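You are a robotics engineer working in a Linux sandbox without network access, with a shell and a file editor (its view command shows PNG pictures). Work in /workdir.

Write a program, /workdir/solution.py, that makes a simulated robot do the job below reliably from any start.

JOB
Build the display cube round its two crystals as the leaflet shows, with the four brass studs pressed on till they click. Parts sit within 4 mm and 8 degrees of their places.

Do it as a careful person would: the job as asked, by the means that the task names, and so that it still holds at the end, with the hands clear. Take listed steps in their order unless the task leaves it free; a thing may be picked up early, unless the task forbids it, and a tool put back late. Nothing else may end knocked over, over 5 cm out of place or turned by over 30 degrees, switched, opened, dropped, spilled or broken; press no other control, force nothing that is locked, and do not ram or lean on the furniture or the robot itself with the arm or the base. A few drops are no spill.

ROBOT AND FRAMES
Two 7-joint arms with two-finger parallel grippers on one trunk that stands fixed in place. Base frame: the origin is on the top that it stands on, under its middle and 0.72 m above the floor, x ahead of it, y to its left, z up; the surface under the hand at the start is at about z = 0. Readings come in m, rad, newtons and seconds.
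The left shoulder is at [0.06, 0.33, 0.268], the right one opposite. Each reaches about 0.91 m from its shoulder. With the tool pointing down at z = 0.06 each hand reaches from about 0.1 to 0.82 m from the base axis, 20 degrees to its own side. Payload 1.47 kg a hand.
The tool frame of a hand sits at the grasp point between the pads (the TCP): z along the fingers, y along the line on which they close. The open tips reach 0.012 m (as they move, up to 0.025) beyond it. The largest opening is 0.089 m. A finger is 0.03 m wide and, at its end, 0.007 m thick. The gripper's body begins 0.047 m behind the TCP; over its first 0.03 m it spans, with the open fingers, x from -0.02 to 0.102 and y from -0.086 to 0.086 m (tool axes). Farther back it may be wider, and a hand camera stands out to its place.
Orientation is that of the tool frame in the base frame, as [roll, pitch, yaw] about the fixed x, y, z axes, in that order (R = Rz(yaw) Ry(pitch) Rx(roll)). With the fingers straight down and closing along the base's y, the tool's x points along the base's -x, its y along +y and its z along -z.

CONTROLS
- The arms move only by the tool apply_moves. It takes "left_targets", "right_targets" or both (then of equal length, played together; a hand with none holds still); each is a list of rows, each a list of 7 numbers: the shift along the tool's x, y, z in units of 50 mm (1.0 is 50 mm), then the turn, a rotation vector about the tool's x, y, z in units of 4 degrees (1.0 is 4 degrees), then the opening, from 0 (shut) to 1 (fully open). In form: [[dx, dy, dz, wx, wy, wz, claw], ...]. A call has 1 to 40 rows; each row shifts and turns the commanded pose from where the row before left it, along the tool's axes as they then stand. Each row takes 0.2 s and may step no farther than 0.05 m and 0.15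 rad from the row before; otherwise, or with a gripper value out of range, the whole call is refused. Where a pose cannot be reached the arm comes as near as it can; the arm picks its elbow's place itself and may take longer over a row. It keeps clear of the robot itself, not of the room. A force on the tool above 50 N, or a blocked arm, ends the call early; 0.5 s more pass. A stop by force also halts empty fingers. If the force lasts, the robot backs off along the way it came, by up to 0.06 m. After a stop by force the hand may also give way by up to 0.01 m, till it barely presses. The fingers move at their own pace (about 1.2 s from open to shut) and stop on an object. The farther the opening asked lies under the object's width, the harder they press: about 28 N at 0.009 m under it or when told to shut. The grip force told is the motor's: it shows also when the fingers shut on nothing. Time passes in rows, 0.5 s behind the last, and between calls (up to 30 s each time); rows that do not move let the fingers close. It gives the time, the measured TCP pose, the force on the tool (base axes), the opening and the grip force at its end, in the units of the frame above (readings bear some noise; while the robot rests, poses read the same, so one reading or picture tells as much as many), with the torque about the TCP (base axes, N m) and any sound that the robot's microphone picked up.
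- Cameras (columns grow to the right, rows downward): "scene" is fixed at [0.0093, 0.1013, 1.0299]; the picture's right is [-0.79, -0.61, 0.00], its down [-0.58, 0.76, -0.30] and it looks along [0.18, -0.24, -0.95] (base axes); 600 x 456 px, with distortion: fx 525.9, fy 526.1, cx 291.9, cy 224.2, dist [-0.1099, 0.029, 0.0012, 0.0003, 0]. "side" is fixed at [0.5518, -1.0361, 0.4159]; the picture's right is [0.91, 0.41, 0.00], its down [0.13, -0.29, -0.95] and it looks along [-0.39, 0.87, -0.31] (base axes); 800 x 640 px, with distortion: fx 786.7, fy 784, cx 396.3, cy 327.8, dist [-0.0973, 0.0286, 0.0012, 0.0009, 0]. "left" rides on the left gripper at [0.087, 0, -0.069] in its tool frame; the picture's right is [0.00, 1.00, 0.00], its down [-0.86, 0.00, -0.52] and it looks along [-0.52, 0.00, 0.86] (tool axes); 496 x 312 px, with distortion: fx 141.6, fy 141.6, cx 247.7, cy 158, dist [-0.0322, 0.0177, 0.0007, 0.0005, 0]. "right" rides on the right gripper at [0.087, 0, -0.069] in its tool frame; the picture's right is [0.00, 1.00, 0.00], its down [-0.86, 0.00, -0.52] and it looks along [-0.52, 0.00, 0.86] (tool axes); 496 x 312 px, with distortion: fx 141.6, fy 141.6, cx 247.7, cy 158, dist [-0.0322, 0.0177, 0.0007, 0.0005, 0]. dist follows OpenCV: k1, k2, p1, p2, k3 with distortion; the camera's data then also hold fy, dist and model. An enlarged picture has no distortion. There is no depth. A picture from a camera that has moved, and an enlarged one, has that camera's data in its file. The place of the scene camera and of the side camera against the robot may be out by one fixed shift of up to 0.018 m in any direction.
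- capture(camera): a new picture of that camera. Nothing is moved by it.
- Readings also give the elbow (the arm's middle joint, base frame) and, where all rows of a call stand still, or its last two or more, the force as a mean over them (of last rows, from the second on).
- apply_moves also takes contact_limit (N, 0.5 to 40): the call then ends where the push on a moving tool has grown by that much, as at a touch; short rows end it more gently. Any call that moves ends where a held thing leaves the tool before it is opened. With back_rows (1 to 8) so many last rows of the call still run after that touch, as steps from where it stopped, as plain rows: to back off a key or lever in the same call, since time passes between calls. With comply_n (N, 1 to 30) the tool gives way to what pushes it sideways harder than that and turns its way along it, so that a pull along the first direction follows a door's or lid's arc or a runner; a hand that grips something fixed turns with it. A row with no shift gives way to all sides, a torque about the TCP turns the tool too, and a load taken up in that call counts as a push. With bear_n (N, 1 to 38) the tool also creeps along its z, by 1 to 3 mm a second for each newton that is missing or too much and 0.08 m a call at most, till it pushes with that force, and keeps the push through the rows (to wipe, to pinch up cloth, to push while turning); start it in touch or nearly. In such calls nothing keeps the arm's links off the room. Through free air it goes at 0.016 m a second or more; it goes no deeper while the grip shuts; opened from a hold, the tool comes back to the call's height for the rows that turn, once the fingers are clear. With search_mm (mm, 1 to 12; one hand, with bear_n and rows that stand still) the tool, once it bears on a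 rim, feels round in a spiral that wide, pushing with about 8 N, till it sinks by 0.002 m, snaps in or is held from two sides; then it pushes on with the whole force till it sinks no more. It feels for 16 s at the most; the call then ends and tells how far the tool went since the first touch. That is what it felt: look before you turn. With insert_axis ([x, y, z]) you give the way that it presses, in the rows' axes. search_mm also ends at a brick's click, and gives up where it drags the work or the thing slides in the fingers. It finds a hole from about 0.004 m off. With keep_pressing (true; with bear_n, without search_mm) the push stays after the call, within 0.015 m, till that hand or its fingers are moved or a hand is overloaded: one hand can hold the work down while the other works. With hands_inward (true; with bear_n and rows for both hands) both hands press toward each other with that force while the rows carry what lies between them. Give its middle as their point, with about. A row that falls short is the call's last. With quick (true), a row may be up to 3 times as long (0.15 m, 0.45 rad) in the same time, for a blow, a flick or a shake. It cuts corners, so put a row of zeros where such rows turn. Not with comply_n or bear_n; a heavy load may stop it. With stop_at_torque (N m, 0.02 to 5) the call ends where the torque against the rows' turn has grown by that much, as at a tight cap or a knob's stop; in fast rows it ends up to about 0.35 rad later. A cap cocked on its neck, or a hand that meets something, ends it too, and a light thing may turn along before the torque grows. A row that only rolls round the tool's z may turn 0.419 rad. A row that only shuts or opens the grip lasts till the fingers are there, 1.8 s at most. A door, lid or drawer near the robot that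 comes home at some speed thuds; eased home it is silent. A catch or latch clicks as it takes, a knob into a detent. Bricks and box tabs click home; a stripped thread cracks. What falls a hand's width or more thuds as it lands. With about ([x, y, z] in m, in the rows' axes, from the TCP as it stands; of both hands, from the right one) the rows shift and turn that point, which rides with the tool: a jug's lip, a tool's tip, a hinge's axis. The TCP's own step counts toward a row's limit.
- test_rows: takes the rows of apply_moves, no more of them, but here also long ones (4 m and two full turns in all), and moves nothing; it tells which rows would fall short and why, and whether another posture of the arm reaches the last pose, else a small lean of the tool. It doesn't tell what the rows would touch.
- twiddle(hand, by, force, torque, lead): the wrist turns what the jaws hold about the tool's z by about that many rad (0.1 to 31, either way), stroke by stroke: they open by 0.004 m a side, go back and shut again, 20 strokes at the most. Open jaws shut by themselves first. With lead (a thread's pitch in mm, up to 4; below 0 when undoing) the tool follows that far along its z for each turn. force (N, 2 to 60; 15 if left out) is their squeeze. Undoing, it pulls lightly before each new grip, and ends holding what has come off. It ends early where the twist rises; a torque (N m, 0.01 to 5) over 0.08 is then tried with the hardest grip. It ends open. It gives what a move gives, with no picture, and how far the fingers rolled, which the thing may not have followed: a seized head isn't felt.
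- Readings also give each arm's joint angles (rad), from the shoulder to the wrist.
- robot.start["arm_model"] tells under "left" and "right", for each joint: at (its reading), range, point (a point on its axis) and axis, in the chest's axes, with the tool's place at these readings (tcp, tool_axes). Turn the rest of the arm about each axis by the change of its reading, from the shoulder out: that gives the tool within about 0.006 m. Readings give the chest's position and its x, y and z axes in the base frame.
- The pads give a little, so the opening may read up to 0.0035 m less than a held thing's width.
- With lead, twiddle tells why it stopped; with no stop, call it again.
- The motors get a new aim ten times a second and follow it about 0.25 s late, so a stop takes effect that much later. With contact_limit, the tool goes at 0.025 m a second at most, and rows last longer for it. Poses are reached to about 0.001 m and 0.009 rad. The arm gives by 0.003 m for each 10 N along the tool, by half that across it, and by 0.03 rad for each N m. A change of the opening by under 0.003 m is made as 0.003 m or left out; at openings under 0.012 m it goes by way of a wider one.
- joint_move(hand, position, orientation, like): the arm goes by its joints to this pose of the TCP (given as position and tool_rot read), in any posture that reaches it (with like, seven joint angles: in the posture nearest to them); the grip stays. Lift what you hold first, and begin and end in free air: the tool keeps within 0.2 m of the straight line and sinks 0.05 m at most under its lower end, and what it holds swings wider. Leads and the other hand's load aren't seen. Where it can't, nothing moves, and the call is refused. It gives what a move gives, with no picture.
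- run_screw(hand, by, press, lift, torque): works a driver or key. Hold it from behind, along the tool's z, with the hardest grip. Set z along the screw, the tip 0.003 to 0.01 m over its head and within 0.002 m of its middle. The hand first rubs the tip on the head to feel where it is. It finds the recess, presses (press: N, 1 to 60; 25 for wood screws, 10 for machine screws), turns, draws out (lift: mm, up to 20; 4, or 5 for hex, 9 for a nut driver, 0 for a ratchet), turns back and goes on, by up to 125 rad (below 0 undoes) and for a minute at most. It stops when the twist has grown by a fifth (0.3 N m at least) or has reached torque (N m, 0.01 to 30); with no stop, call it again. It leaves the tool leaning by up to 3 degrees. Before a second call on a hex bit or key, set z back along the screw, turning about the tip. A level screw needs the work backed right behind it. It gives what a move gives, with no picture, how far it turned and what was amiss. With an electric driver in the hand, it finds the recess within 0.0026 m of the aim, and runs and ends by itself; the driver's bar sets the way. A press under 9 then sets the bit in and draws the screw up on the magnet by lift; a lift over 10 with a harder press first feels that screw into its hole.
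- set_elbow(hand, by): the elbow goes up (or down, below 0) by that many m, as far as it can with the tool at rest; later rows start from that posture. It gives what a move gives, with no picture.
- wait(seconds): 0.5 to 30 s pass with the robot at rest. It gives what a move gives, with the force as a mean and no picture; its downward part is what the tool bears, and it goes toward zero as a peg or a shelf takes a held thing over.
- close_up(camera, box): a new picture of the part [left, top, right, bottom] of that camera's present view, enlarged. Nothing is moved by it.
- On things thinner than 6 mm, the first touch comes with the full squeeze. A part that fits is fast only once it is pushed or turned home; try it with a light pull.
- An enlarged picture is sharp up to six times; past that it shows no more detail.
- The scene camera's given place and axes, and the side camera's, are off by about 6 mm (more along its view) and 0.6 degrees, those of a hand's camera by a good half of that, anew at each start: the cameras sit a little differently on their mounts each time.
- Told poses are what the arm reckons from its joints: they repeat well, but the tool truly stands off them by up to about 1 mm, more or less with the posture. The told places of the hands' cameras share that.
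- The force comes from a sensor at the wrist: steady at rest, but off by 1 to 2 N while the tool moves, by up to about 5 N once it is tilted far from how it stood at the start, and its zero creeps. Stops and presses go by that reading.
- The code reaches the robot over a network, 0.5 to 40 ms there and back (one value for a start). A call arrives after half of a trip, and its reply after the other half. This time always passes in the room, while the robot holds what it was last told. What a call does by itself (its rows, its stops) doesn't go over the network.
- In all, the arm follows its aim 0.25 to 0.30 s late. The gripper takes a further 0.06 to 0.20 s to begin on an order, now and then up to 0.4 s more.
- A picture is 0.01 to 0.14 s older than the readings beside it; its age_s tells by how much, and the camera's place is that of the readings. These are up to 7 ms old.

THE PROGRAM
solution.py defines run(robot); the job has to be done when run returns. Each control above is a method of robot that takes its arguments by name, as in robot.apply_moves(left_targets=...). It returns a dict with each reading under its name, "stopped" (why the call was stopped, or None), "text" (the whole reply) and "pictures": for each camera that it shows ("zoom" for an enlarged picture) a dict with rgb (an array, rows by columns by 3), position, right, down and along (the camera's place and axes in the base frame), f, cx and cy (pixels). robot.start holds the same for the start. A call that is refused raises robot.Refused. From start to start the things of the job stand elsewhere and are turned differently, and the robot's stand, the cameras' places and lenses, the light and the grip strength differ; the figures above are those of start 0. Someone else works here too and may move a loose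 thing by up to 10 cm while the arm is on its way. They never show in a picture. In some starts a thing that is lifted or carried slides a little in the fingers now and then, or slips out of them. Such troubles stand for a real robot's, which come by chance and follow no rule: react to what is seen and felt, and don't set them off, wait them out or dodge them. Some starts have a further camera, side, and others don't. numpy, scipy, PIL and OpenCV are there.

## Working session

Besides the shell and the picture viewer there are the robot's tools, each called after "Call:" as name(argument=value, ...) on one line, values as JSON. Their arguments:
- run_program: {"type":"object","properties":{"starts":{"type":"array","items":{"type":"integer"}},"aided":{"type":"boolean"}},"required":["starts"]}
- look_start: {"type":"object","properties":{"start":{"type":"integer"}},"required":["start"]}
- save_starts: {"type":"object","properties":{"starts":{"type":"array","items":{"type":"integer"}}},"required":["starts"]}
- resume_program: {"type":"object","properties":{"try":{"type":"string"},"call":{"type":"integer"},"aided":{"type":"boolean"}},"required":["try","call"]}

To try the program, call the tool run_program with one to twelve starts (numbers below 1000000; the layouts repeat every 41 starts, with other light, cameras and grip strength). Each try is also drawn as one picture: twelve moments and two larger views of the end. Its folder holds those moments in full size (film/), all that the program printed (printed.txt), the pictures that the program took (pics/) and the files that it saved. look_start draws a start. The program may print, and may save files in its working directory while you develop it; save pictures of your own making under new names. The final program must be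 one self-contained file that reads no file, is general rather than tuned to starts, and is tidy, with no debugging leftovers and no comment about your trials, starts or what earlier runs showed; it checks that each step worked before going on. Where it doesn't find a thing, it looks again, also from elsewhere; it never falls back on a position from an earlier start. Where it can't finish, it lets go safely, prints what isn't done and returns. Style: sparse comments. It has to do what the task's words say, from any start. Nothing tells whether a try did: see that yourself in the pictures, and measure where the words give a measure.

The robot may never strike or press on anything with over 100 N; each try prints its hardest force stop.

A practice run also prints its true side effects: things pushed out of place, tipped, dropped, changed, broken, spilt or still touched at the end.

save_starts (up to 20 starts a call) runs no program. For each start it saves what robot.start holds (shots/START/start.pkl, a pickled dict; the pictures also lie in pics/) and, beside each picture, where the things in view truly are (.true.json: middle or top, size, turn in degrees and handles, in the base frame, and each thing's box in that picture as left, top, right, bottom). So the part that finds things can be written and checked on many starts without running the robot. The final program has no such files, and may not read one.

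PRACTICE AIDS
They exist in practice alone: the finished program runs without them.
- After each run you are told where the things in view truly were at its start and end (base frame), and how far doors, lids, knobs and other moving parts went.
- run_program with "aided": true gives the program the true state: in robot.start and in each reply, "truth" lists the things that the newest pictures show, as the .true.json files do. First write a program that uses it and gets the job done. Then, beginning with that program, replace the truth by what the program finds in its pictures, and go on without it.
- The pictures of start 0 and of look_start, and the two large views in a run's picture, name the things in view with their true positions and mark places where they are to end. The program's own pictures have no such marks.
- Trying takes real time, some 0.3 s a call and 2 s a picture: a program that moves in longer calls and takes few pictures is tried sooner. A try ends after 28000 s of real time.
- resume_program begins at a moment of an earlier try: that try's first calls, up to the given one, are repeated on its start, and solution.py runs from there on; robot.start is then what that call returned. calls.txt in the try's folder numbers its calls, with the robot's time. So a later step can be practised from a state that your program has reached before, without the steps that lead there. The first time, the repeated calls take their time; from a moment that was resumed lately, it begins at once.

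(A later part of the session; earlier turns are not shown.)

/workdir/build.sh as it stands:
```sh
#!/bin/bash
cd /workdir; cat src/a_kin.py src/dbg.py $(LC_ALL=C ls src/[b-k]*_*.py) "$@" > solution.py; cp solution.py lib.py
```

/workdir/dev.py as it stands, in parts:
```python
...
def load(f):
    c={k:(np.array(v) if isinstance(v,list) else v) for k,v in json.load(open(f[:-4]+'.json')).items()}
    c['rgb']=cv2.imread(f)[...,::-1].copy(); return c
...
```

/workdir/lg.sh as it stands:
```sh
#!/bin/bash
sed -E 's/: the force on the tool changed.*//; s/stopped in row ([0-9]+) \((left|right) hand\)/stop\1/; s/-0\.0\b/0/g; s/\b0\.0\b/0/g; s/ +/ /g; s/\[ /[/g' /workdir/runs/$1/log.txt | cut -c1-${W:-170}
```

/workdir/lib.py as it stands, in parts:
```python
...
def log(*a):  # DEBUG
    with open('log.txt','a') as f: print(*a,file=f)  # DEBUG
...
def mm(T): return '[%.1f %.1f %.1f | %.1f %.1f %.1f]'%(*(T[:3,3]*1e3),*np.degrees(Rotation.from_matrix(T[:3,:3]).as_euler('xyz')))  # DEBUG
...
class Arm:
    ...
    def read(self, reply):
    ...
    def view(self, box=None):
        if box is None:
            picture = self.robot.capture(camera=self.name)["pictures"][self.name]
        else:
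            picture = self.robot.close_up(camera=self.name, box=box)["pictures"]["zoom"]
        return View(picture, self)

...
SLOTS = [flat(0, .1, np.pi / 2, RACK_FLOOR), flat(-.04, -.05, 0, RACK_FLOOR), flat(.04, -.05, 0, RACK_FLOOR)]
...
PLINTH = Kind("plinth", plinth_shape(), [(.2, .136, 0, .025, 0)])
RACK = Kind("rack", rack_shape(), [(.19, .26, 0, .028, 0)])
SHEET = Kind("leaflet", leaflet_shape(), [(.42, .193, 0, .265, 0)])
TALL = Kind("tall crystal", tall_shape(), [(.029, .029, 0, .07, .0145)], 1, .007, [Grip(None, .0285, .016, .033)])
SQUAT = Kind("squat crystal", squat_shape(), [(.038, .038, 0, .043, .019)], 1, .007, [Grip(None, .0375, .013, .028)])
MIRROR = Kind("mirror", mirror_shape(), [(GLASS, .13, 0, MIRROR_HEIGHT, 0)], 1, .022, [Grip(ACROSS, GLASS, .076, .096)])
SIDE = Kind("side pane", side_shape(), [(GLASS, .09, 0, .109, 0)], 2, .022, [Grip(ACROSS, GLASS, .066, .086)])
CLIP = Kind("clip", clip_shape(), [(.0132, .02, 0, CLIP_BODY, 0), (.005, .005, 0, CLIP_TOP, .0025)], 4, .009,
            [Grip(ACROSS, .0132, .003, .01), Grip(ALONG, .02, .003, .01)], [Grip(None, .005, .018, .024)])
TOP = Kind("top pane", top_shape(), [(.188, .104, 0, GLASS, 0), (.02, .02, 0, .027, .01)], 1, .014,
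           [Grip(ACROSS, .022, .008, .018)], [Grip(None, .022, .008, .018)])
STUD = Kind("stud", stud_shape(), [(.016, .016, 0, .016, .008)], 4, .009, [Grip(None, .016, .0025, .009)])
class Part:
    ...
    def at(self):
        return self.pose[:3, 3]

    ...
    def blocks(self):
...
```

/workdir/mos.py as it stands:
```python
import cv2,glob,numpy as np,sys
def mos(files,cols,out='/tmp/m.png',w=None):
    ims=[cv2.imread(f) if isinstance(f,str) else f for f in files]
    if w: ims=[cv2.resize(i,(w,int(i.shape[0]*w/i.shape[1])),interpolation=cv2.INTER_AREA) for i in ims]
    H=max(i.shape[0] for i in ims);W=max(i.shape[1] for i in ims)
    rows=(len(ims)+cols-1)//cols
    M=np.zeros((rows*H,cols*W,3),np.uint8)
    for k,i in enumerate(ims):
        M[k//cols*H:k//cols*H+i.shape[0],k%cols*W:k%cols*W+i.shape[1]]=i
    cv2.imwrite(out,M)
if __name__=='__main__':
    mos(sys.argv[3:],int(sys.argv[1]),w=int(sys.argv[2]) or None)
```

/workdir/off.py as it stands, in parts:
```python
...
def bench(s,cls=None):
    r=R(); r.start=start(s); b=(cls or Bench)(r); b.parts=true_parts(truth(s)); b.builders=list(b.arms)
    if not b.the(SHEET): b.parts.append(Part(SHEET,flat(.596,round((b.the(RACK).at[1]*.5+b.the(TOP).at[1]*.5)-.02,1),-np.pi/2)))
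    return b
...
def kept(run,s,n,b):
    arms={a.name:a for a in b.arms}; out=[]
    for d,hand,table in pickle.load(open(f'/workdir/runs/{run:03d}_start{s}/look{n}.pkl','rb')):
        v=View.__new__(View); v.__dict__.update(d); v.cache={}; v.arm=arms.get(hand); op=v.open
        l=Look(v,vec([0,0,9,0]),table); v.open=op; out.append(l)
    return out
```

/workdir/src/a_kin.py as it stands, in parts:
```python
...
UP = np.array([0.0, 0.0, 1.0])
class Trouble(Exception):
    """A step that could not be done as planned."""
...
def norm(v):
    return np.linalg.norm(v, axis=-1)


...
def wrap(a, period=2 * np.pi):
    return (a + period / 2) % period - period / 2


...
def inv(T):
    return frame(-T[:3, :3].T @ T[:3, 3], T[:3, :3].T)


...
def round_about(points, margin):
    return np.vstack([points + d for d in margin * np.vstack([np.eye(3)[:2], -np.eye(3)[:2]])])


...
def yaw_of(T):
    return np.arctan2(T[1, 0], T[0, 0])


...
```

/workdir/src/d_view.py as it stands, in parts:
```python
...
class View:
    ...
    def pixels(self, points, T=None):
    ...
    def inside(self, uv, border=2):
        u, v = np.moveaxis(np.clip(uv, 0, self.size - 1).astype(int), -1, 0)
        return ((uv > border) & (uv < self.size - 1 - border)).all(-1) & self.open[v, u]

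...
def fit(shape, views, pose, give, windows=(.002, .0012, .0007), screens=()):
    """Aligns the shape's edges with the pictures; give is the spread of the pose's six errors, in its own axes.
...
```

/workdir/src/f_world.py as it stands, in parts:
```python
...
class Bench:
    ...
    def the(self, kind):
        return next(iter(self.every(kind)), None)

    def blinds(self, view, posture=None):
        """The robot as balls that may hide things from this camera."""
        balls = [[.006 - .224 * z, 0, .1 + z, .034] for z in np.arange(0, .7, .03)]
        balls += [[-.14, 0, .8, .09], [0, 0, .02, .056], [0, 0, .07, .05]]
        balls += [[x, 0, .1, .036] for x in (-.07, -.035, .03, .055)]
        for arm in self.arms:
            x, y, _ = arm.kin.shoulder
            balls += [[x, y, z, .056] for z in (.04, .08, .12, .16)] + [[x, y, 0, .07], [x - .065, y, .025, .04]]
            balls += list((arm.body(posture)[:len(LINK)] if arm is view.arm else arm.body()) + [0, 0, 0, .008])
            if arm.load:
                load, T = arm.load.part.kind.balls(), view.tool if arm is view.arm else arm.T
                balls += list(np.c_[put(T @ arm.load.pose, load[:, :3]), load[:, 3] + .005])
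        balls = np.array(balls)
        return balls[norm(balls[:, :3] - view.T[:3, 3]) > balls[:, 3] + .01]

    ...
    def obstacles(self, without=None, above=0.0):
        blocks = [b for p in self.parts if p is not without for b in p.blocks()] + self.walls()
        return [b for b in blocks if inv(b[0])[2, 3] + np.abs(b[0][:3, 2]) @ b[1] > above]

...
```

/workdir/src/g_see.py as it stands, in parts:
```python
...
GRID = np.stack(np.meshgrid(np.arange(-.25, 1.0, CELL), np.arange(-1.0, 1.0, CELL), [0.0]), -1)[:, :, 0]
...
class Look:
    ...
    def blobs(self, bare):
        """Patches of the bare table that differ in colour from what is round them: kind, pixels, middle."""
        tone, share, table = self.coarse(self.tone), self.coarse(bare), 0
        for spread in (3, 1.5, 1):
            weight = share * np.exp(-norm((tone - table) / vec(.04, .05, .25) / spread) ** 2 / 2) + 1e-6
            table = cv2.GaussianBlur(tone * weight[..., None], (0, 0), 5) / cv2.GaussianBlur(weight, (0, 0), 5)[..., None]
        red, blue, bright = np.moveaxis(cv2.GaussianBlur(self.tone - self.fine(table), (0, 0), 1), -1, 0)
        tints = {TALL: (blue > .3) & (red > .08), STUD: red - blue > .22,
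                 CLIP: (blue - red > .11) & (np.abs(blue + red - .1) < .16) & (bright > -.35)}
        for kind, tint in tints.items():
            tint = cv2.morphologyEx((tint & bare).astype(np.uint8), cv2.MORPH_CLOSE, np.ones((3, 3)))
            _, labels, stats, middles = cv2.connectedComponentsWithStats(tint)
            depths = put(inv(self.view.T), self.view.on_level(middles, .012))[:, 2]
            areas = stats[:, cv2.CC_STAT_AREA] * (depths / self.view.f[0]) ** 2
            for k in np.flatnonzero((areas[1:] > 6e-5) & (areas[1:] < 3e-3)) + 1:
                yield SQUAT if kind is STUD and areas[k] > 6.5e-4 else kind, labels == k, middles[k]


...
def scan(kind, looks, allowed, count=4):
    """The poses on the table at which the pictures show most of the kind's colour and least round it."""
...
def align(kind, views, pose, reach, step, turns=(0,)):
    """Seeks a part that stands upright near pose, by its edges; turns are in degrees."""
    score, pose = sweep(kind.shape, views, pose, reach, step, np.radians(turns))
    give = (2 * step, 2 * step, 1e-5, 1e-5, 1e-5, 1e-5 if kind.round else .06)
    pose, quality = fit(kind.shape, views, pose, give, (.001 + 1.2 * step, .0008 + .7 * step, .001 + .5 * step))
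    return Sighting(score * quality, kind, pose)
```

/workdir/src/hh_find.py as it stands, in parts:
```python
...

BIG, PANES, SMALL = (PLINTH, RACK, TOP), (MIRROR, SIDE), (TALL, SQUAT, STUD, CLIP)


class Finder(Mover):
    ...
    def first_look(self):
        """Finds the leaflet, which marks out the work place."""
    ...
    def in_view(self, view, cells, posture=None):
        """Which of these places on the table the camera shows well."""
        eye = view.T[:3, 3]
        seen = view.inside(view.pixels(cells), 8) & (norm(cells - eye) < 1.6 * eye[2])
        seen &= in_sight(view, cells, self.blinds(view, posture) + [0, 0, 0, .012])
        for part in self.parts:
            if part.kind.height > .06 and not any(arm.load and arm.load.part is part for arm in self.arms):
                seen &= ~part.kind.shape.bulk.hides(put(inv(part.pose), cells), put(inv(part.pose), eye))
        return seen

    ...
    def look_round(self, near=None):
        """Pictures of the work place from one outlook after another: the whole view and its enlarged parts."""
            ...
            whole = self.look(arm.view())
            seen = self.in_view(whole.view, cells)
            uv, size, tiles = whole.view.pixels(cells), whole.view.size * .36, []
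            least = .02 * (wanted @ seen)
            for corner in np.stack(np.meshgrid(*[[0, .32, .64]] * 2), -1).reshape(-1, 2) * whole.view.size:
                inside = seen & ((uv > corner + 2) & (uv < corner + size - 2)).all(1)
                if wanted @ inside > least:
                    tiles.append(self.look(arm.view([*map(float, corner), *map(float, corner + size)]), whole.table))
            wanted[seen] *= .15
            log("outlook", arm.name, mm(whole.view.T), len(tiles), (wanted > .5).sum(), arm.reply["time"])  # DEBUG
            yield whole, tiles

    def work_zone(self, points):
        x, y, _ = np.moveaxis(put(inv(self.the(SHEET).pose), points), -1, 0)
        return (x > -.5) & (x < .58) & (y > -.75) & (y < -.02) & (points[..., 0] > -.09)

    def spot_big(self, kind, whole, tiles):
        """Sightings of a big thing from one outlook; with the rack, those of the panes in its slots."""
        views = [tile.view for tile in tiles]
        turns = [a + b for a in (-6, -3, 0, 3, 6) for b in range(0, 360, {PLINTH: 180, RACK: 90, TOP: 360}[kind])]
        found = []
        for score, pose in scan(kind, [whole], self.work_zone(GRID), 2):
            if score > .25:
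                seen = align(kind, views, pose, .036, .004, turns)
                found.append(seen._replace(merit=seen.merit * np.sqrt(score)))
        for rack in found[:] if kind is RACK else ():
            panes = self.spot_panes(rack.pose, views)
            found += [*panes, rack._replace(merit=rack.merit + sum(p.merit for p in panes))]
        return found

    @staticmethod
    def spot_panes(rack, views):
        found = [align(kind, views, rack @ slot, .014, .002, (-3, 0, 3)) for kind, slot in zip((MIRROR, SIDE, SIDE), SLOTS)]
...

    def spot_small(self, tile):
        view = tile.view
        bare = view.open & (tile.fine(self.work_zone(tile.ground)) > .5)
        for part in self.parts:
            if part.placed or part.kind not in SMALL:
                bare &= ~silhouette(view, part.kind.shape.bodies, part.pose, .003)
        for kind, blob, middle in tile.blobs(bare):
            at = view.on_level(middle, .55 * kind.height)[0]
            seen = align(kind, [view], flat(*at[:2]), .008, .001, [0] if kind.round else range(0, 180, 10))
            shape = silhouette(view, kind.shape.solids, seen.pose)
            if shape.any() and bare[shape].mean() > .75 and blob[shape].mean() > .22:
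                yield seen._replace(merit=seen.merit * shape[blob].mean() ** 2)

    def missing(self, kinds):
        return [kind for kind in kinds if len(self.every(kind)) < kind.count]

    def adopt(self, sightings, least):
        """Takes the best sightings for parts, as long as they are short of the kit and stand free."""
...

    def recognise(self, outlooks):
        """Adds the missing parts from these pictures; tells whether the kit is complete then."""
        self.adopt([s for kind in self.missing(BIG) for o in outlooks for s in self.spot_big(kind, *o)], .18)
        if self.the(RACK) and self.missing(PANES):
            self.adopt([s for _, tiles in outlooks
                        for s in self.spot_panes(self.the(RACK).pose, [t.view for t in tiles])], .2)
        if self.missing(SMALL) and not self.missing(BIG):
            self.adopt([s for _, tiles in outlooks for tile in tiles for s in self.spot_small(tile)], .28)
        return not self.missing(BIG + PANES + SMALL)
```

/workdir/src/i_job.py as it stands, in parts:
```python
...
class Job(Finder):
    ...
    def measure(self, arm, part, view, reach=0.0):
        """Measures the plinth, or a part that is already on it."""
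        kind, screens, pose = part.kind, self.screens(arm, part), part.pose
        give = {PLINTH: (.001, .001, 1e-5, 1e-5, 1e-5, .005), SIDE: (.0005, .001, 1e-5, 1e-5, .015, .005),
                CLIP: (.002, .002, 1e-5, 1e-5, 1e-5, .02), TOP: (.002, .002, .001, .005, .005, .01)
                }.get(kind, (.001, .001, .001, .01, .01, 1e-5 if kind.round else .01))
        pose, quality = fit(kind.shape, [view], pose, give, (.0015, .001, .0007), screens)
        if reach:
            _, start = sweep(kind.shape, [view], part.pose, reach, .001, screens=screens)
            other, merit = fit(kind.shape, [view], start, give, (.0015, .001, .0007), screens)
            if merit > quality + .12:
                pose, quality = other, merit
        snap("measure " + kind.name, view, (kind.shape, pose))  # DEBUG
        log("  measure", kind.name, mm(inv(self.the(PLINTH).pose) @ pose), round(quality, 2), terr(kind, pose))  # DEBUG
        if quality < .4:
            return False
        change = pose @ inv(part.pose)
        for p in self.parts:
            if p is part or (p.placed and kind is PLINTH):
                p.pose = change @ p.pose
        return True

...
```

View /tmp/m.png

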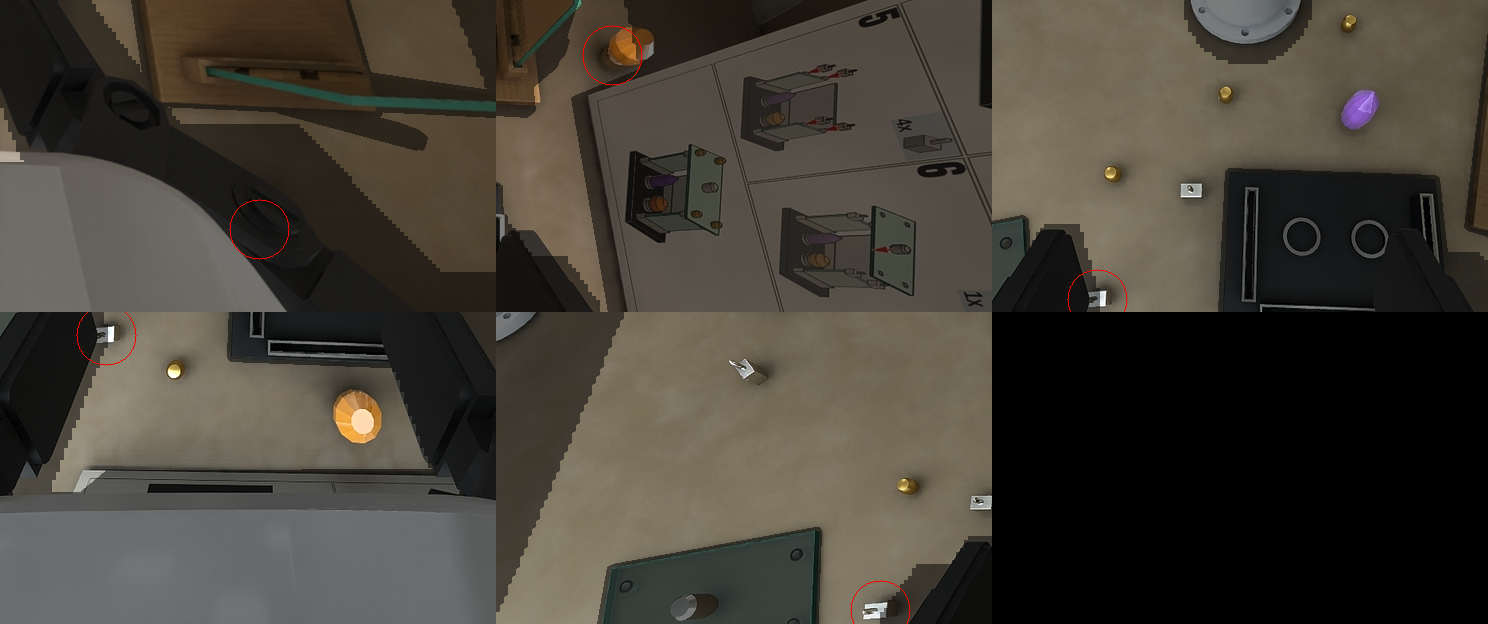

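```bash
cd /workdir; python3 - <<'EOF'
s=open('src/g_see.py').read()
s=s.replace('''CLIP: (blue - red > .11) & (np.abs(blue + red - .1) < .16) & (bright > -.35)}''','''CLIP: (blue - red > .11 - np.maximum(bright - .2, 0) / 3) & (np.abs(blue + red - .1) < .16) & (bright > -.35)}''')
open('src/g_see.py','w').write(s)
s=open('src/hh_find.py').read()
s=s.replace("(y < -.02) & (points","(y < .06) & (points")
s=s.replace('''            wanted[seen] *= .15
''','''            around = whole.view.pixels(round_about(np.vstack([cells, cells + .03 * UP]), .015))
            wanted[seen] *= np.where(whole.view.inside(around).reshape(8, -1).all(0), .15, .7)[seen]
''')
a=s.index('    def spot_big'); b=s.index('    def spot_small')
s=s[:a]+'''    def spot_big(self, kind, whole, tiles):
        views = [tile.view for tile in tiles]
        turns = [a + b for a in (-6, -3, 0, 3, 6) for b in range(0, 360, {PLINTH: 180, RACK: 90, TOP: 360}[kind])]
        for score, pose in scan(kind, [whole], self.work_zone(GRID), 2):
            if score > .25:
                seen = align(kind, views, pose, .036, .004, turns)
                yield seen._replace(merit=seen.merit * np.sqrt(score))

    def spot_panes(self, rack, tiles):
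        """The panes that stand in the slots of a rack at this pose."""
        for kind, slot in zip((MIRROR, SIDE, SIDE), SLOTS):
            seen = align(kind, [tile.view for tile in tiles], rack @ slot, .01, .002, (-2, 0, 2))
            if seen.merit > .2:
                yield seen._replace(pose=rack @ slot)

'''+s[b:]
a=s.index('    def recognise')
s=s[:a]+'''    def renew_rack(self, outlooks):
        """Finds the rack together with the panes that are still in it."""
        out = sum(p.placed or self.holder(p) is not None for p in self.parts if p.kind in PANES)
        found = []
        for whole, tiles in outlooks:
            for rack in self.spot_big(RACK, whole, tiles):
                panes = list(self.spot_panes(rack.pose, tiles))
                found += [(rack.merit + sum(p.merit for p in panes), [rack, *panes])] * (len(panes) + out == len(SLOTS))
        if found:
            self.parts = [p for p in self.parts if p.placed or self.holder(p) or p.kind not in (RACK, *PANES)]
            self.parts += [Part(s.kind, s.pose) for s in max(found, key=lambda f: f[0])[1]]

    def recognise(self, outlooks, fresh):
        """Adds the missing parts from these pictures; tells whether the kit is complete then."""
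        self.adopt([s for kind in self.missing((PLINTH, TOP)) for o in fresh for s in self.spot_big(kind, *o)], .18)
        if self.missing(PANES):
            self.renew_rack(fresh)
        if self.missing(SMALL) and not self.missing(BIG):
            self.adopt([s for _, tiles in outlooks for tile in tiles for s in self.spot_small(tile)], .28)
        return not self.missing(KIT)

    def survey(self, near=None):
        """Looks round till all of the kit is found; gives the pictures."""
        outlooks = []
        for outlook in self.look_round(near):
            outlooks.append(outlook)
            if self.recognise(outlooks, [outlook]):
                return outlooks
        raise Trouble("can't find the " + ", the ".join(kind.name for kind in self.missing(KIT)))

    def review(self, outlooks):
        """Goes through the pictures again, now that the cameras' mounts are known."""
        sheet, known = self.the(SHEET), self.parts
        views = [tile.view for _, tiles in outlooks for tile in tiles]
        pose, quality = fit(SHEET.shape, views, sheet.pose, (.01, .01, 1e-5, 1e-5, 1e-5, .02), (.015, .01, .006))
        log("leaflet", mm(sheet.pose), mm(pose), quality)  # DEBUG
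        sheet.pose = pose if quality > .5 else sheet.pose
        self.parts = [sheet, self.the(PLINTH)]
        if not self.recognise(outlooks, outlooks):
            self.parts = known

    def find_again(self, part):
        self.parts.remove(part)
        self.survey(part.at)
        if part.kind is PLINTH:
            found = self.the(PLINTH)
            self.parts[self.parts.index(found)] = part
            self.shift(part, found.pose)
'''
s=s.replace("BIG, PANES, SMALL = (PLINTH, RACK, TOP), (MIRROR, SIDE), (TALL, SQUAT, STUD, CLIP)","BIG, PANES, SMALL = (PLINTH, RACK, TOP), (MIRROR, SIDE), (TALL, SQUAT, STUD, CLIP)\nKIT = BIG + PANES + SMALL")
s=s.replace("not any(arm.load and arm.load.part is part for arm in self.arms)","not self.holder(part)")
open('src/hh_find.py','w').write(s)
s=open('src/f_world.py').read()
s=s.replace('''    def blinds(self''','''    def holder(self, part):
        return next((arm for arm in self.arms if arm.load and arm.load.part is part), None)

    def shift(self, part, pose):
        """Notes a part's new pose; what is built on the plinth goes along with that."""
        change = pose @ inv(part.pose)
        for p in self.parts:
            if p is part or (p.placed and part.kind is PLINTH):
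                p.pose = change @ p.pose

    def blinds(self''')
s=s.replace("if p is not without for b in p.blocks()]","if p is not without and not self.holder(p) for b in p.blocks()]")
open('src/f_world.py','w').write(s)
s=open('src/i_job.py').read()
s=s.replace('''        change = pose @ inv(part.pose)
        for p in self.parts:
            if p is part or (p.placed and kind is PLINTH):
                p.pose = change @ p.pose
        return True''','''        self.shift(part, pose)
        return True''')
open('src/i_job.py','w').write(s)
EOF
./build.sh; cat > fr.py <<'EOF'
from off import *
lib.log=lambda *a: None
def show(b,true):
    err=[min((norm(t.at[:2]-p.at[:2]),abs(wrap(yaw_of(t.pose)-yaw_of(p.pose),2*np.pi if p.kind in(PLINTH,RACK) else np.pi))*(not p.kind.round)) for t in true if t.kind is p.kind) for p in b.parts]
    return [k.name for k in b.missing(KIT)],' '.join('%s%.0f%s'%(p.kind.name[:2],e*1e3,'/%.0f'%(a*57.3) if a>.04 else '') for p,(e,a) in zip(b.parts,err))
for s in map(int,sys.argv[1:]):
    b=bench(s,Finder); true=b.parts; b.parts=[]; b.first_look(); t0=time.time()
    O=[kept(16,s,n,b) for n in range(4)]; O=[(o[0],o[1:]) for o in O]
    for n in range(1,5):
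        if b.recognise(O[:n],O[n-1:n]): break
    print(s,n,*show(b,true),'%.0fs'%(time.time()-t0),flush=True)
    b.review(O[:n]); print('   ',*show(b,true),'%.0fs'%(time.time()-t0),flush=True)
EOF
(python3 fr.py 1 3 6 7 11 13 > /tmp/a.txt 2>&1 & python3 fr.py 15 18 21 24 29 36 > /tmp/b.txt 2>&1; wait); cat /tmp/a.txt /tmp/b.txt
```

```text
1 2 [] le100 pl3 to6 ra6 mi6 si6 si6 st5 ta5 st5 st3 cl4 cl5 sq2 cl4 cl4 st3 6s
    [] le100 pl3 to2 ra4 mi5 si5 si4 st5 st2 ta5 st3 cl4 cl5 sq2 cl4 cl4 st3 11s
3 3 [] le4 pl3 ra8 mi6 si8 si9 to3 st2 st2 sq6 st0 cl3 cl1 cl2 ta5 st8 cl5 6s
    [] le2 pl3 to3 ra6 mi6 si7 si6 st2 st2 sq6 st0 cl3 cl1 cl2 ta5 st8 cl5 13s
6 2 [] le170 pl5 to8 ra5 mi5 si5 si4 ta7 st7 st7 cl4 st9 cl6 st9 cl8 cl5 sq8 5s
    [] le176 pl5 to8 ra5 mi5 si4 si5 ta7 st7 st7 cl6 cl4 st9 cl5 st9 cl8 sq8 10s
7 3 [] le5 pl5 ra9 mi7 si12 si11 to7 ta7 st7 sq7 st8 st6 st5 cl5 cl3 cl3 cl8 6s
    [] le3 pl5 to7 ra7 mi7 si5 si5 ta7 st7 sq7 st8 st6 st5 cl5 cl3 cl3 cl8 14s
11 2 [] le6 pl6 to7 ra8 mi9 si8 si8 st4 st5 ta5 st5 cl6 st5 cl4/3 cl4 cl3 sq8 6s
    [] le10 pl6 to7 ra8 mi9 si8 si8 st2 st1 ta5 st5 cl1/3 st5 cl6 cl4 cl3 sq8 11s
13 2 [] le6 pl5 ra5 mi5 si5 si5 to5 st4 ta8 st7 st5 st6 cl5 cl6 cl5/2 cl4 sq7 5s
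    [] le4 pl5 to5 ra5 mi5 si5 si5 st4 ta8 st7 st5 st6 cl5 cl6 cl5/2 cl4 sq7 11s
15 2 [] le105 pl6 to3 ra3 mi4 si3 si3 sq8 st5 st5 st6 ta7 cl6/3 cl2 cl8 st4 cl2 5s
    [] le105 pl6 to7 ra3 mi4 si3 si3 sq8 st5 st5 st6 ta7 cl6/3 cl2 cl8 st4 cl2 10s
18 4 [] le119 pl3 to2 ra3 mi2 si4 si3 cl2 ta3 st2 st3 st2 st3 sq2 cl0/3 cl1 cl6 9s
    [] le117 pl3 to2 ra3 mi3 si4 si3 cl2 ta3 st2 sq2 st1 cl6 st3 st2 cl1 cl1 18s
21 2 [] le5 pl3 to2 ra6 mi6 si4 si4 st2 sq2 cl1 cl2 st3 st2 cl2 cl2 ta4 st3 5s
    [] le3 pl3 to2 ra6 mi6 si4 si4 cl5 st2 sq2 cl1 ta4 cl2 cl2 st3 st2 st3 9s
24 2 [] le62/3 pl5 to5 ra4 mi4 si3 si3 sq3 ta6 st6 cl13 st7 cl6/7 st13 cl6 cl7 st12 5s
    [] le64/4 pl5 to5 ra4 mi4 si3 si3 sq3 ta6 st6 cl13 st7 cl6/7 st13 cl6 cl7 st12 10s
29 2 [] le1 pl3 to2 ra6 mi3 si7 si5 ta2 st2 st1 st2 st1 cl1 cl2 cl3 cl0 sq1 5s
    [] le2 pl3 to2 ra2 mi1 si2 si1 ta2 st2 st2 st1 cl2 st2 sq1 cl1 cl2 cl0 10s
36 3 [] le1 pl8 to8 ra8 mi8 si8 si7 sq8 st8 st8 cl8 st9 cl8 cl9 cl9 st4 ta4 8s
    [] le6 pl8 to8 ra8 mi8 si8 si7 st4 st7 sq8 st5 st8 ta4 cl8 cl8 cl5 cl8 16s
```

```bash
cd /workdir
for r in 015_start4 015_start3 015_start5; do echo $r; ./lg.sh $r | grep -E "^ load|^ grip|^pick" | awk '/^pick/{n=$2" "$3" "$4" "$5; next} {print n, $0}' | cut -c1-130 | grep -E "load|side|mirror"; done; ls runs/015_start5/*.jpg | grep -E "side|mirror" | head -30
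```

```text
015_start4
tall crystal left -0.2  load 0.41 [-0.2 2.3 -0.8 | -1.3 0 0] 0.67 0.0284 TRUE[-0.5 -1.6 0.5] t0
squat crystal left 0.2  load 0.62 [-0.1 -0.1 0.4 | 1.5 0 0] 0.79 0.0376 TRUE[-0. -1.8 -0.1] t0
mirror left 0 0.005  grip [-0.3 -0.2 0 | 0 0 0] 0.84 TRUE[0.3 -0.4 -0. ] t0
mirror left 0 0.005  load 0.69 [-0.2 -1.0 0.2 | 0.1 -0.1 0] 0.77 0.005 TRUE[0.5 -0.3 -0.7] t0
side pane left -0.25  grip [0 0 0 | 0 0 0] 0.72 TRUE[0.7 0.2 0.5] t0
side pane left -0.25  load 0.67 [-0.2 0.3 0.9 | -0.6 0 0.1] 0.66 0.005 TRUE[-0.6 0.3 -0.4] t0
side pane left 0  grip [-0.3 -0.1 0 | 0 0 0] 0.7 TRUE[0.9 0.6 0.5] t0
side pane left 0  load 0.29 [0.4 -0.3 0 | -0.5 0 -0.1] 0.36 0.005 TRUE[0.1 1.3 0.1] t0
clip left 0.8 0.0132  load 0.51 [-0.1 0.4 -2.7 | -0.5 0 0] 0.55 0.0132 TRUE[0.1 0.1 0.3] t0
clip left -0.2 0.0132  load 0.49 [0 -4.3 -2.2 | -2.4 0 0] 0.61 0.0132 TRUE[0.5 1.2 0.5] t0
clip left -0.2 0.0132  load 0.58 [-0.1 -7.5 -4.4 | -1.7 0 0] 0.78 0.0129 TRUE[0.2 1.2 0. ] t0
clip left 0 0.0132  load 0.91 [-0.1 0.4 -1.0 | -0.3 0 0] 0.88 0.0129 TRUE[1.2 -1. -0.3] t0
clip left -0.2 0.0132  load 0.72 [0.3 -5.1 -3.2 | -1.1 0 0] 0.83 0.0132 TRUE[0.6 1.4 -0.3] t0
top pane left 0  load 0.51 [0.3 -0.3 1.2 | 0.2 0 0] 0.87 0.0221 TRUE[0.5 -0.4 0.2] t0
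stud left 0.55 0.016  load 0.55 [-0.2 1.2 -1.0 | 5.0 0 0] 0.7 0.0158 TRUE[0.4 -0. -0.3] t0
stud left 0 0.016  load 0.66 [-0.2 2.5 -1.7 | 1.5 0 0] 0.81 0.0158 TRUE[-0.6 0.7 -0.2] t0
stud left 0 0.016  load 0.5 [0 2.1 -1.2 | 1.8 0 0] 0.69 0.0155 TRUE[0.4 0.8 0. ] t0
stud left 0 0.016  load 0.55 [0.5 1.7 -1.7 | 1.3 0 0] 0.86 0.0158 TRUE[-0.2 -0.8 -0.4] t0
stud left 0 0.016  load 0.71 [0.3 1.7 -1.6 | 1.4 0 0] 0.92 0.0158 TRUE[-0.4 0.2 -0.3] t0
015_start3
tall crystal right 0  load 0.38 [-0.2 1.1 -1.1 | -1.2 0 0] 0.53 0.0288 TRUE[0.1 -1.3 0.2] t0
squat crystal left 0.2  load 0.31 [-0.5 1.0 -0.5 | -0.1 0 0] 0.56 0.0376 TRUE[0.2 0.3 -0.5] t0
mirror left 0 0.005  grip [0.8 -0.5 0 | 0 0 0] 0.75 TRUE[-1. 1. -0.] t0
mirror left 0 0.005  load 0.83 [0 0.7 0.4 | 0 0 0] 0.82 0.0048 TRUE[-1.2 0.7 -0. ] t0
side pane left -0.25  grip [-0.1 -0.3 0 | 0 0 0] 0.55 TRUE[0.5 -1.4 0.5] t0
side pane left -0.25  load 0.46 [-0.3 -0.1 0.6 | -0.1 -0.1 0] 0.63 0.0048 TRUE[-0.1 -1.4 0. ] t0
side pane left 0  grip [-0.1 0 0 | 0 0 0] 0.64 TRUE[-0.4 -0.3 0.5] t0
side pane left 0  load 0.51 [0 1.5 0 | -2.3 -0.1 0] 0.68 0.0048 TRUE[0. -0.4 -0.2] t0
clip right 0.2 0.0132  load 0.56 [0 0.5 -2.7 | -1.8 0 0] 0.57 0.0128 TRUE[-0.1 -0.1 -0.7] t2
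clip left 0 0.0132  load 0.31 [0.5 -1.2 -2.0 | -0.7 0 0] 0.55 0.0128 TRUE[0.1 -0.8 -1.5] t0
clip left 0 0.0132  load 0.41 [0.1 -0.6 -2.8 | -0.4 0 0] 0.7 0.0128 TRUE[-0.8 -0.7 -3.2] t0
clip left 0 0.0132  load 0.42 [-0.1 -0.9 -2.8 | -0.4 0 0] 0.81 0.0128 TRUE[-0.4 -0.2 -2.9] t0
clip left 0 0.0132  load 0.44 [-0.3 -0.6 -2.6 | -0.4 0 0] 0.82 0.0128 TRUE[-0.4 -0.3 -2.9] t1
015_start5
tall crystal right -0.2  load 0.28 [-0.2 -0.3 0.1 | -0.2 0 0] 0.37 0.0289 TRUE[-0.4 -1.4 -0.5] t0
squat crystal right 0  load 0.5 [0.3 -0.7 0.4 | -0.1 0 0] 0.47 0.0375 TRUE[0.6 -1.7 0.4] t1
mirror left 0 0.005  grip [-0.1 0.2 0 | 0 0 0] 0.9 TRUE[0.3 1.1 -0. ] t0
mirror left 0 0.005  load 0.67 [-0.3 0.1 0.1 | 0 0 0.1] 0.81 0.0049 TRUE[0.5 0.8 -0.1] t0
side pane left -0.25  grip [0.7 0.1 0 | 0 0 0] 0.68 TRUE[-1.2 -0.7 0.5] t0
side pane left -0.25  load 0.57 [0.3 0.1 1.4 | 0.5 0 0] 0.6 0.0049 TRUE[-0.7 -0.1 -0. ] t0
side pane left 0  grip [0.8 0 0 | 0 0 0] 0.7 TRUE[-0.6 1.4 0.5] t0
side pane left 0  load 0.04 [-0.8 0.5 0.1 | -0.3 -0.2 0.1] 0.71 0.0049 TRUE[-0.4 1.5 -0.4] t0
side pane left 0  load 0.27 [-0.5 0.6 0.2 | -0.8 0 0.1] 0.58 0.0049 TRUE[-0.1 3.3 1.6] t8
side pane left 0  load 0.03 [-0.8 0.3 0.1 | -0.4 -0.1 0.1] 0.49 0.0049 TRUE[-0.7 3.7 3.9] t15
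runs/015_start5/s023_sight_mirror.jpg
runs/015_start5/s024_grip_mirror.jpg
runs/015_start5/s026_load_mirror.jpg
runs/015_start5/s028_measure_mirror.jpg
runs/015_start5/s029_sight_side_pane.jpg
runs/015_start5/s030_grip_side_pane.jpg
runs/015_start5/s032_load_side_pane.jpg
runs/015_start5/s034_measure_side_pane.jpg
runs/015_start5/s035_sight_side_pane.jpg
runs/015_start5/s036_sight_side_pane.jpg
runs/015_start5/s037_sight_side_pane.jpg
runs/015_start5/s038_grip_side_pane.jpg
runs/015_start5/s040_load_side_pane.jpg
runs/015_start5/s042_load_side_pane.jpg
runs/015_start5/s044_load_side_pane.jpg
```

```bash
cd /workdir; A=$(ls runs/015_start4/*.jpg | grep -E "grip_|load_" | sed -n '1,2p;7,8p;13,14p;15,16p;21,22p;25,26p'); B=$(ls runs/015_start3/*.jpg | grep -E "grip_clip|load_clip" | sed -n '1,4p'); python3 mos.py 4 440 $A $B
```

```text
(no output)
```

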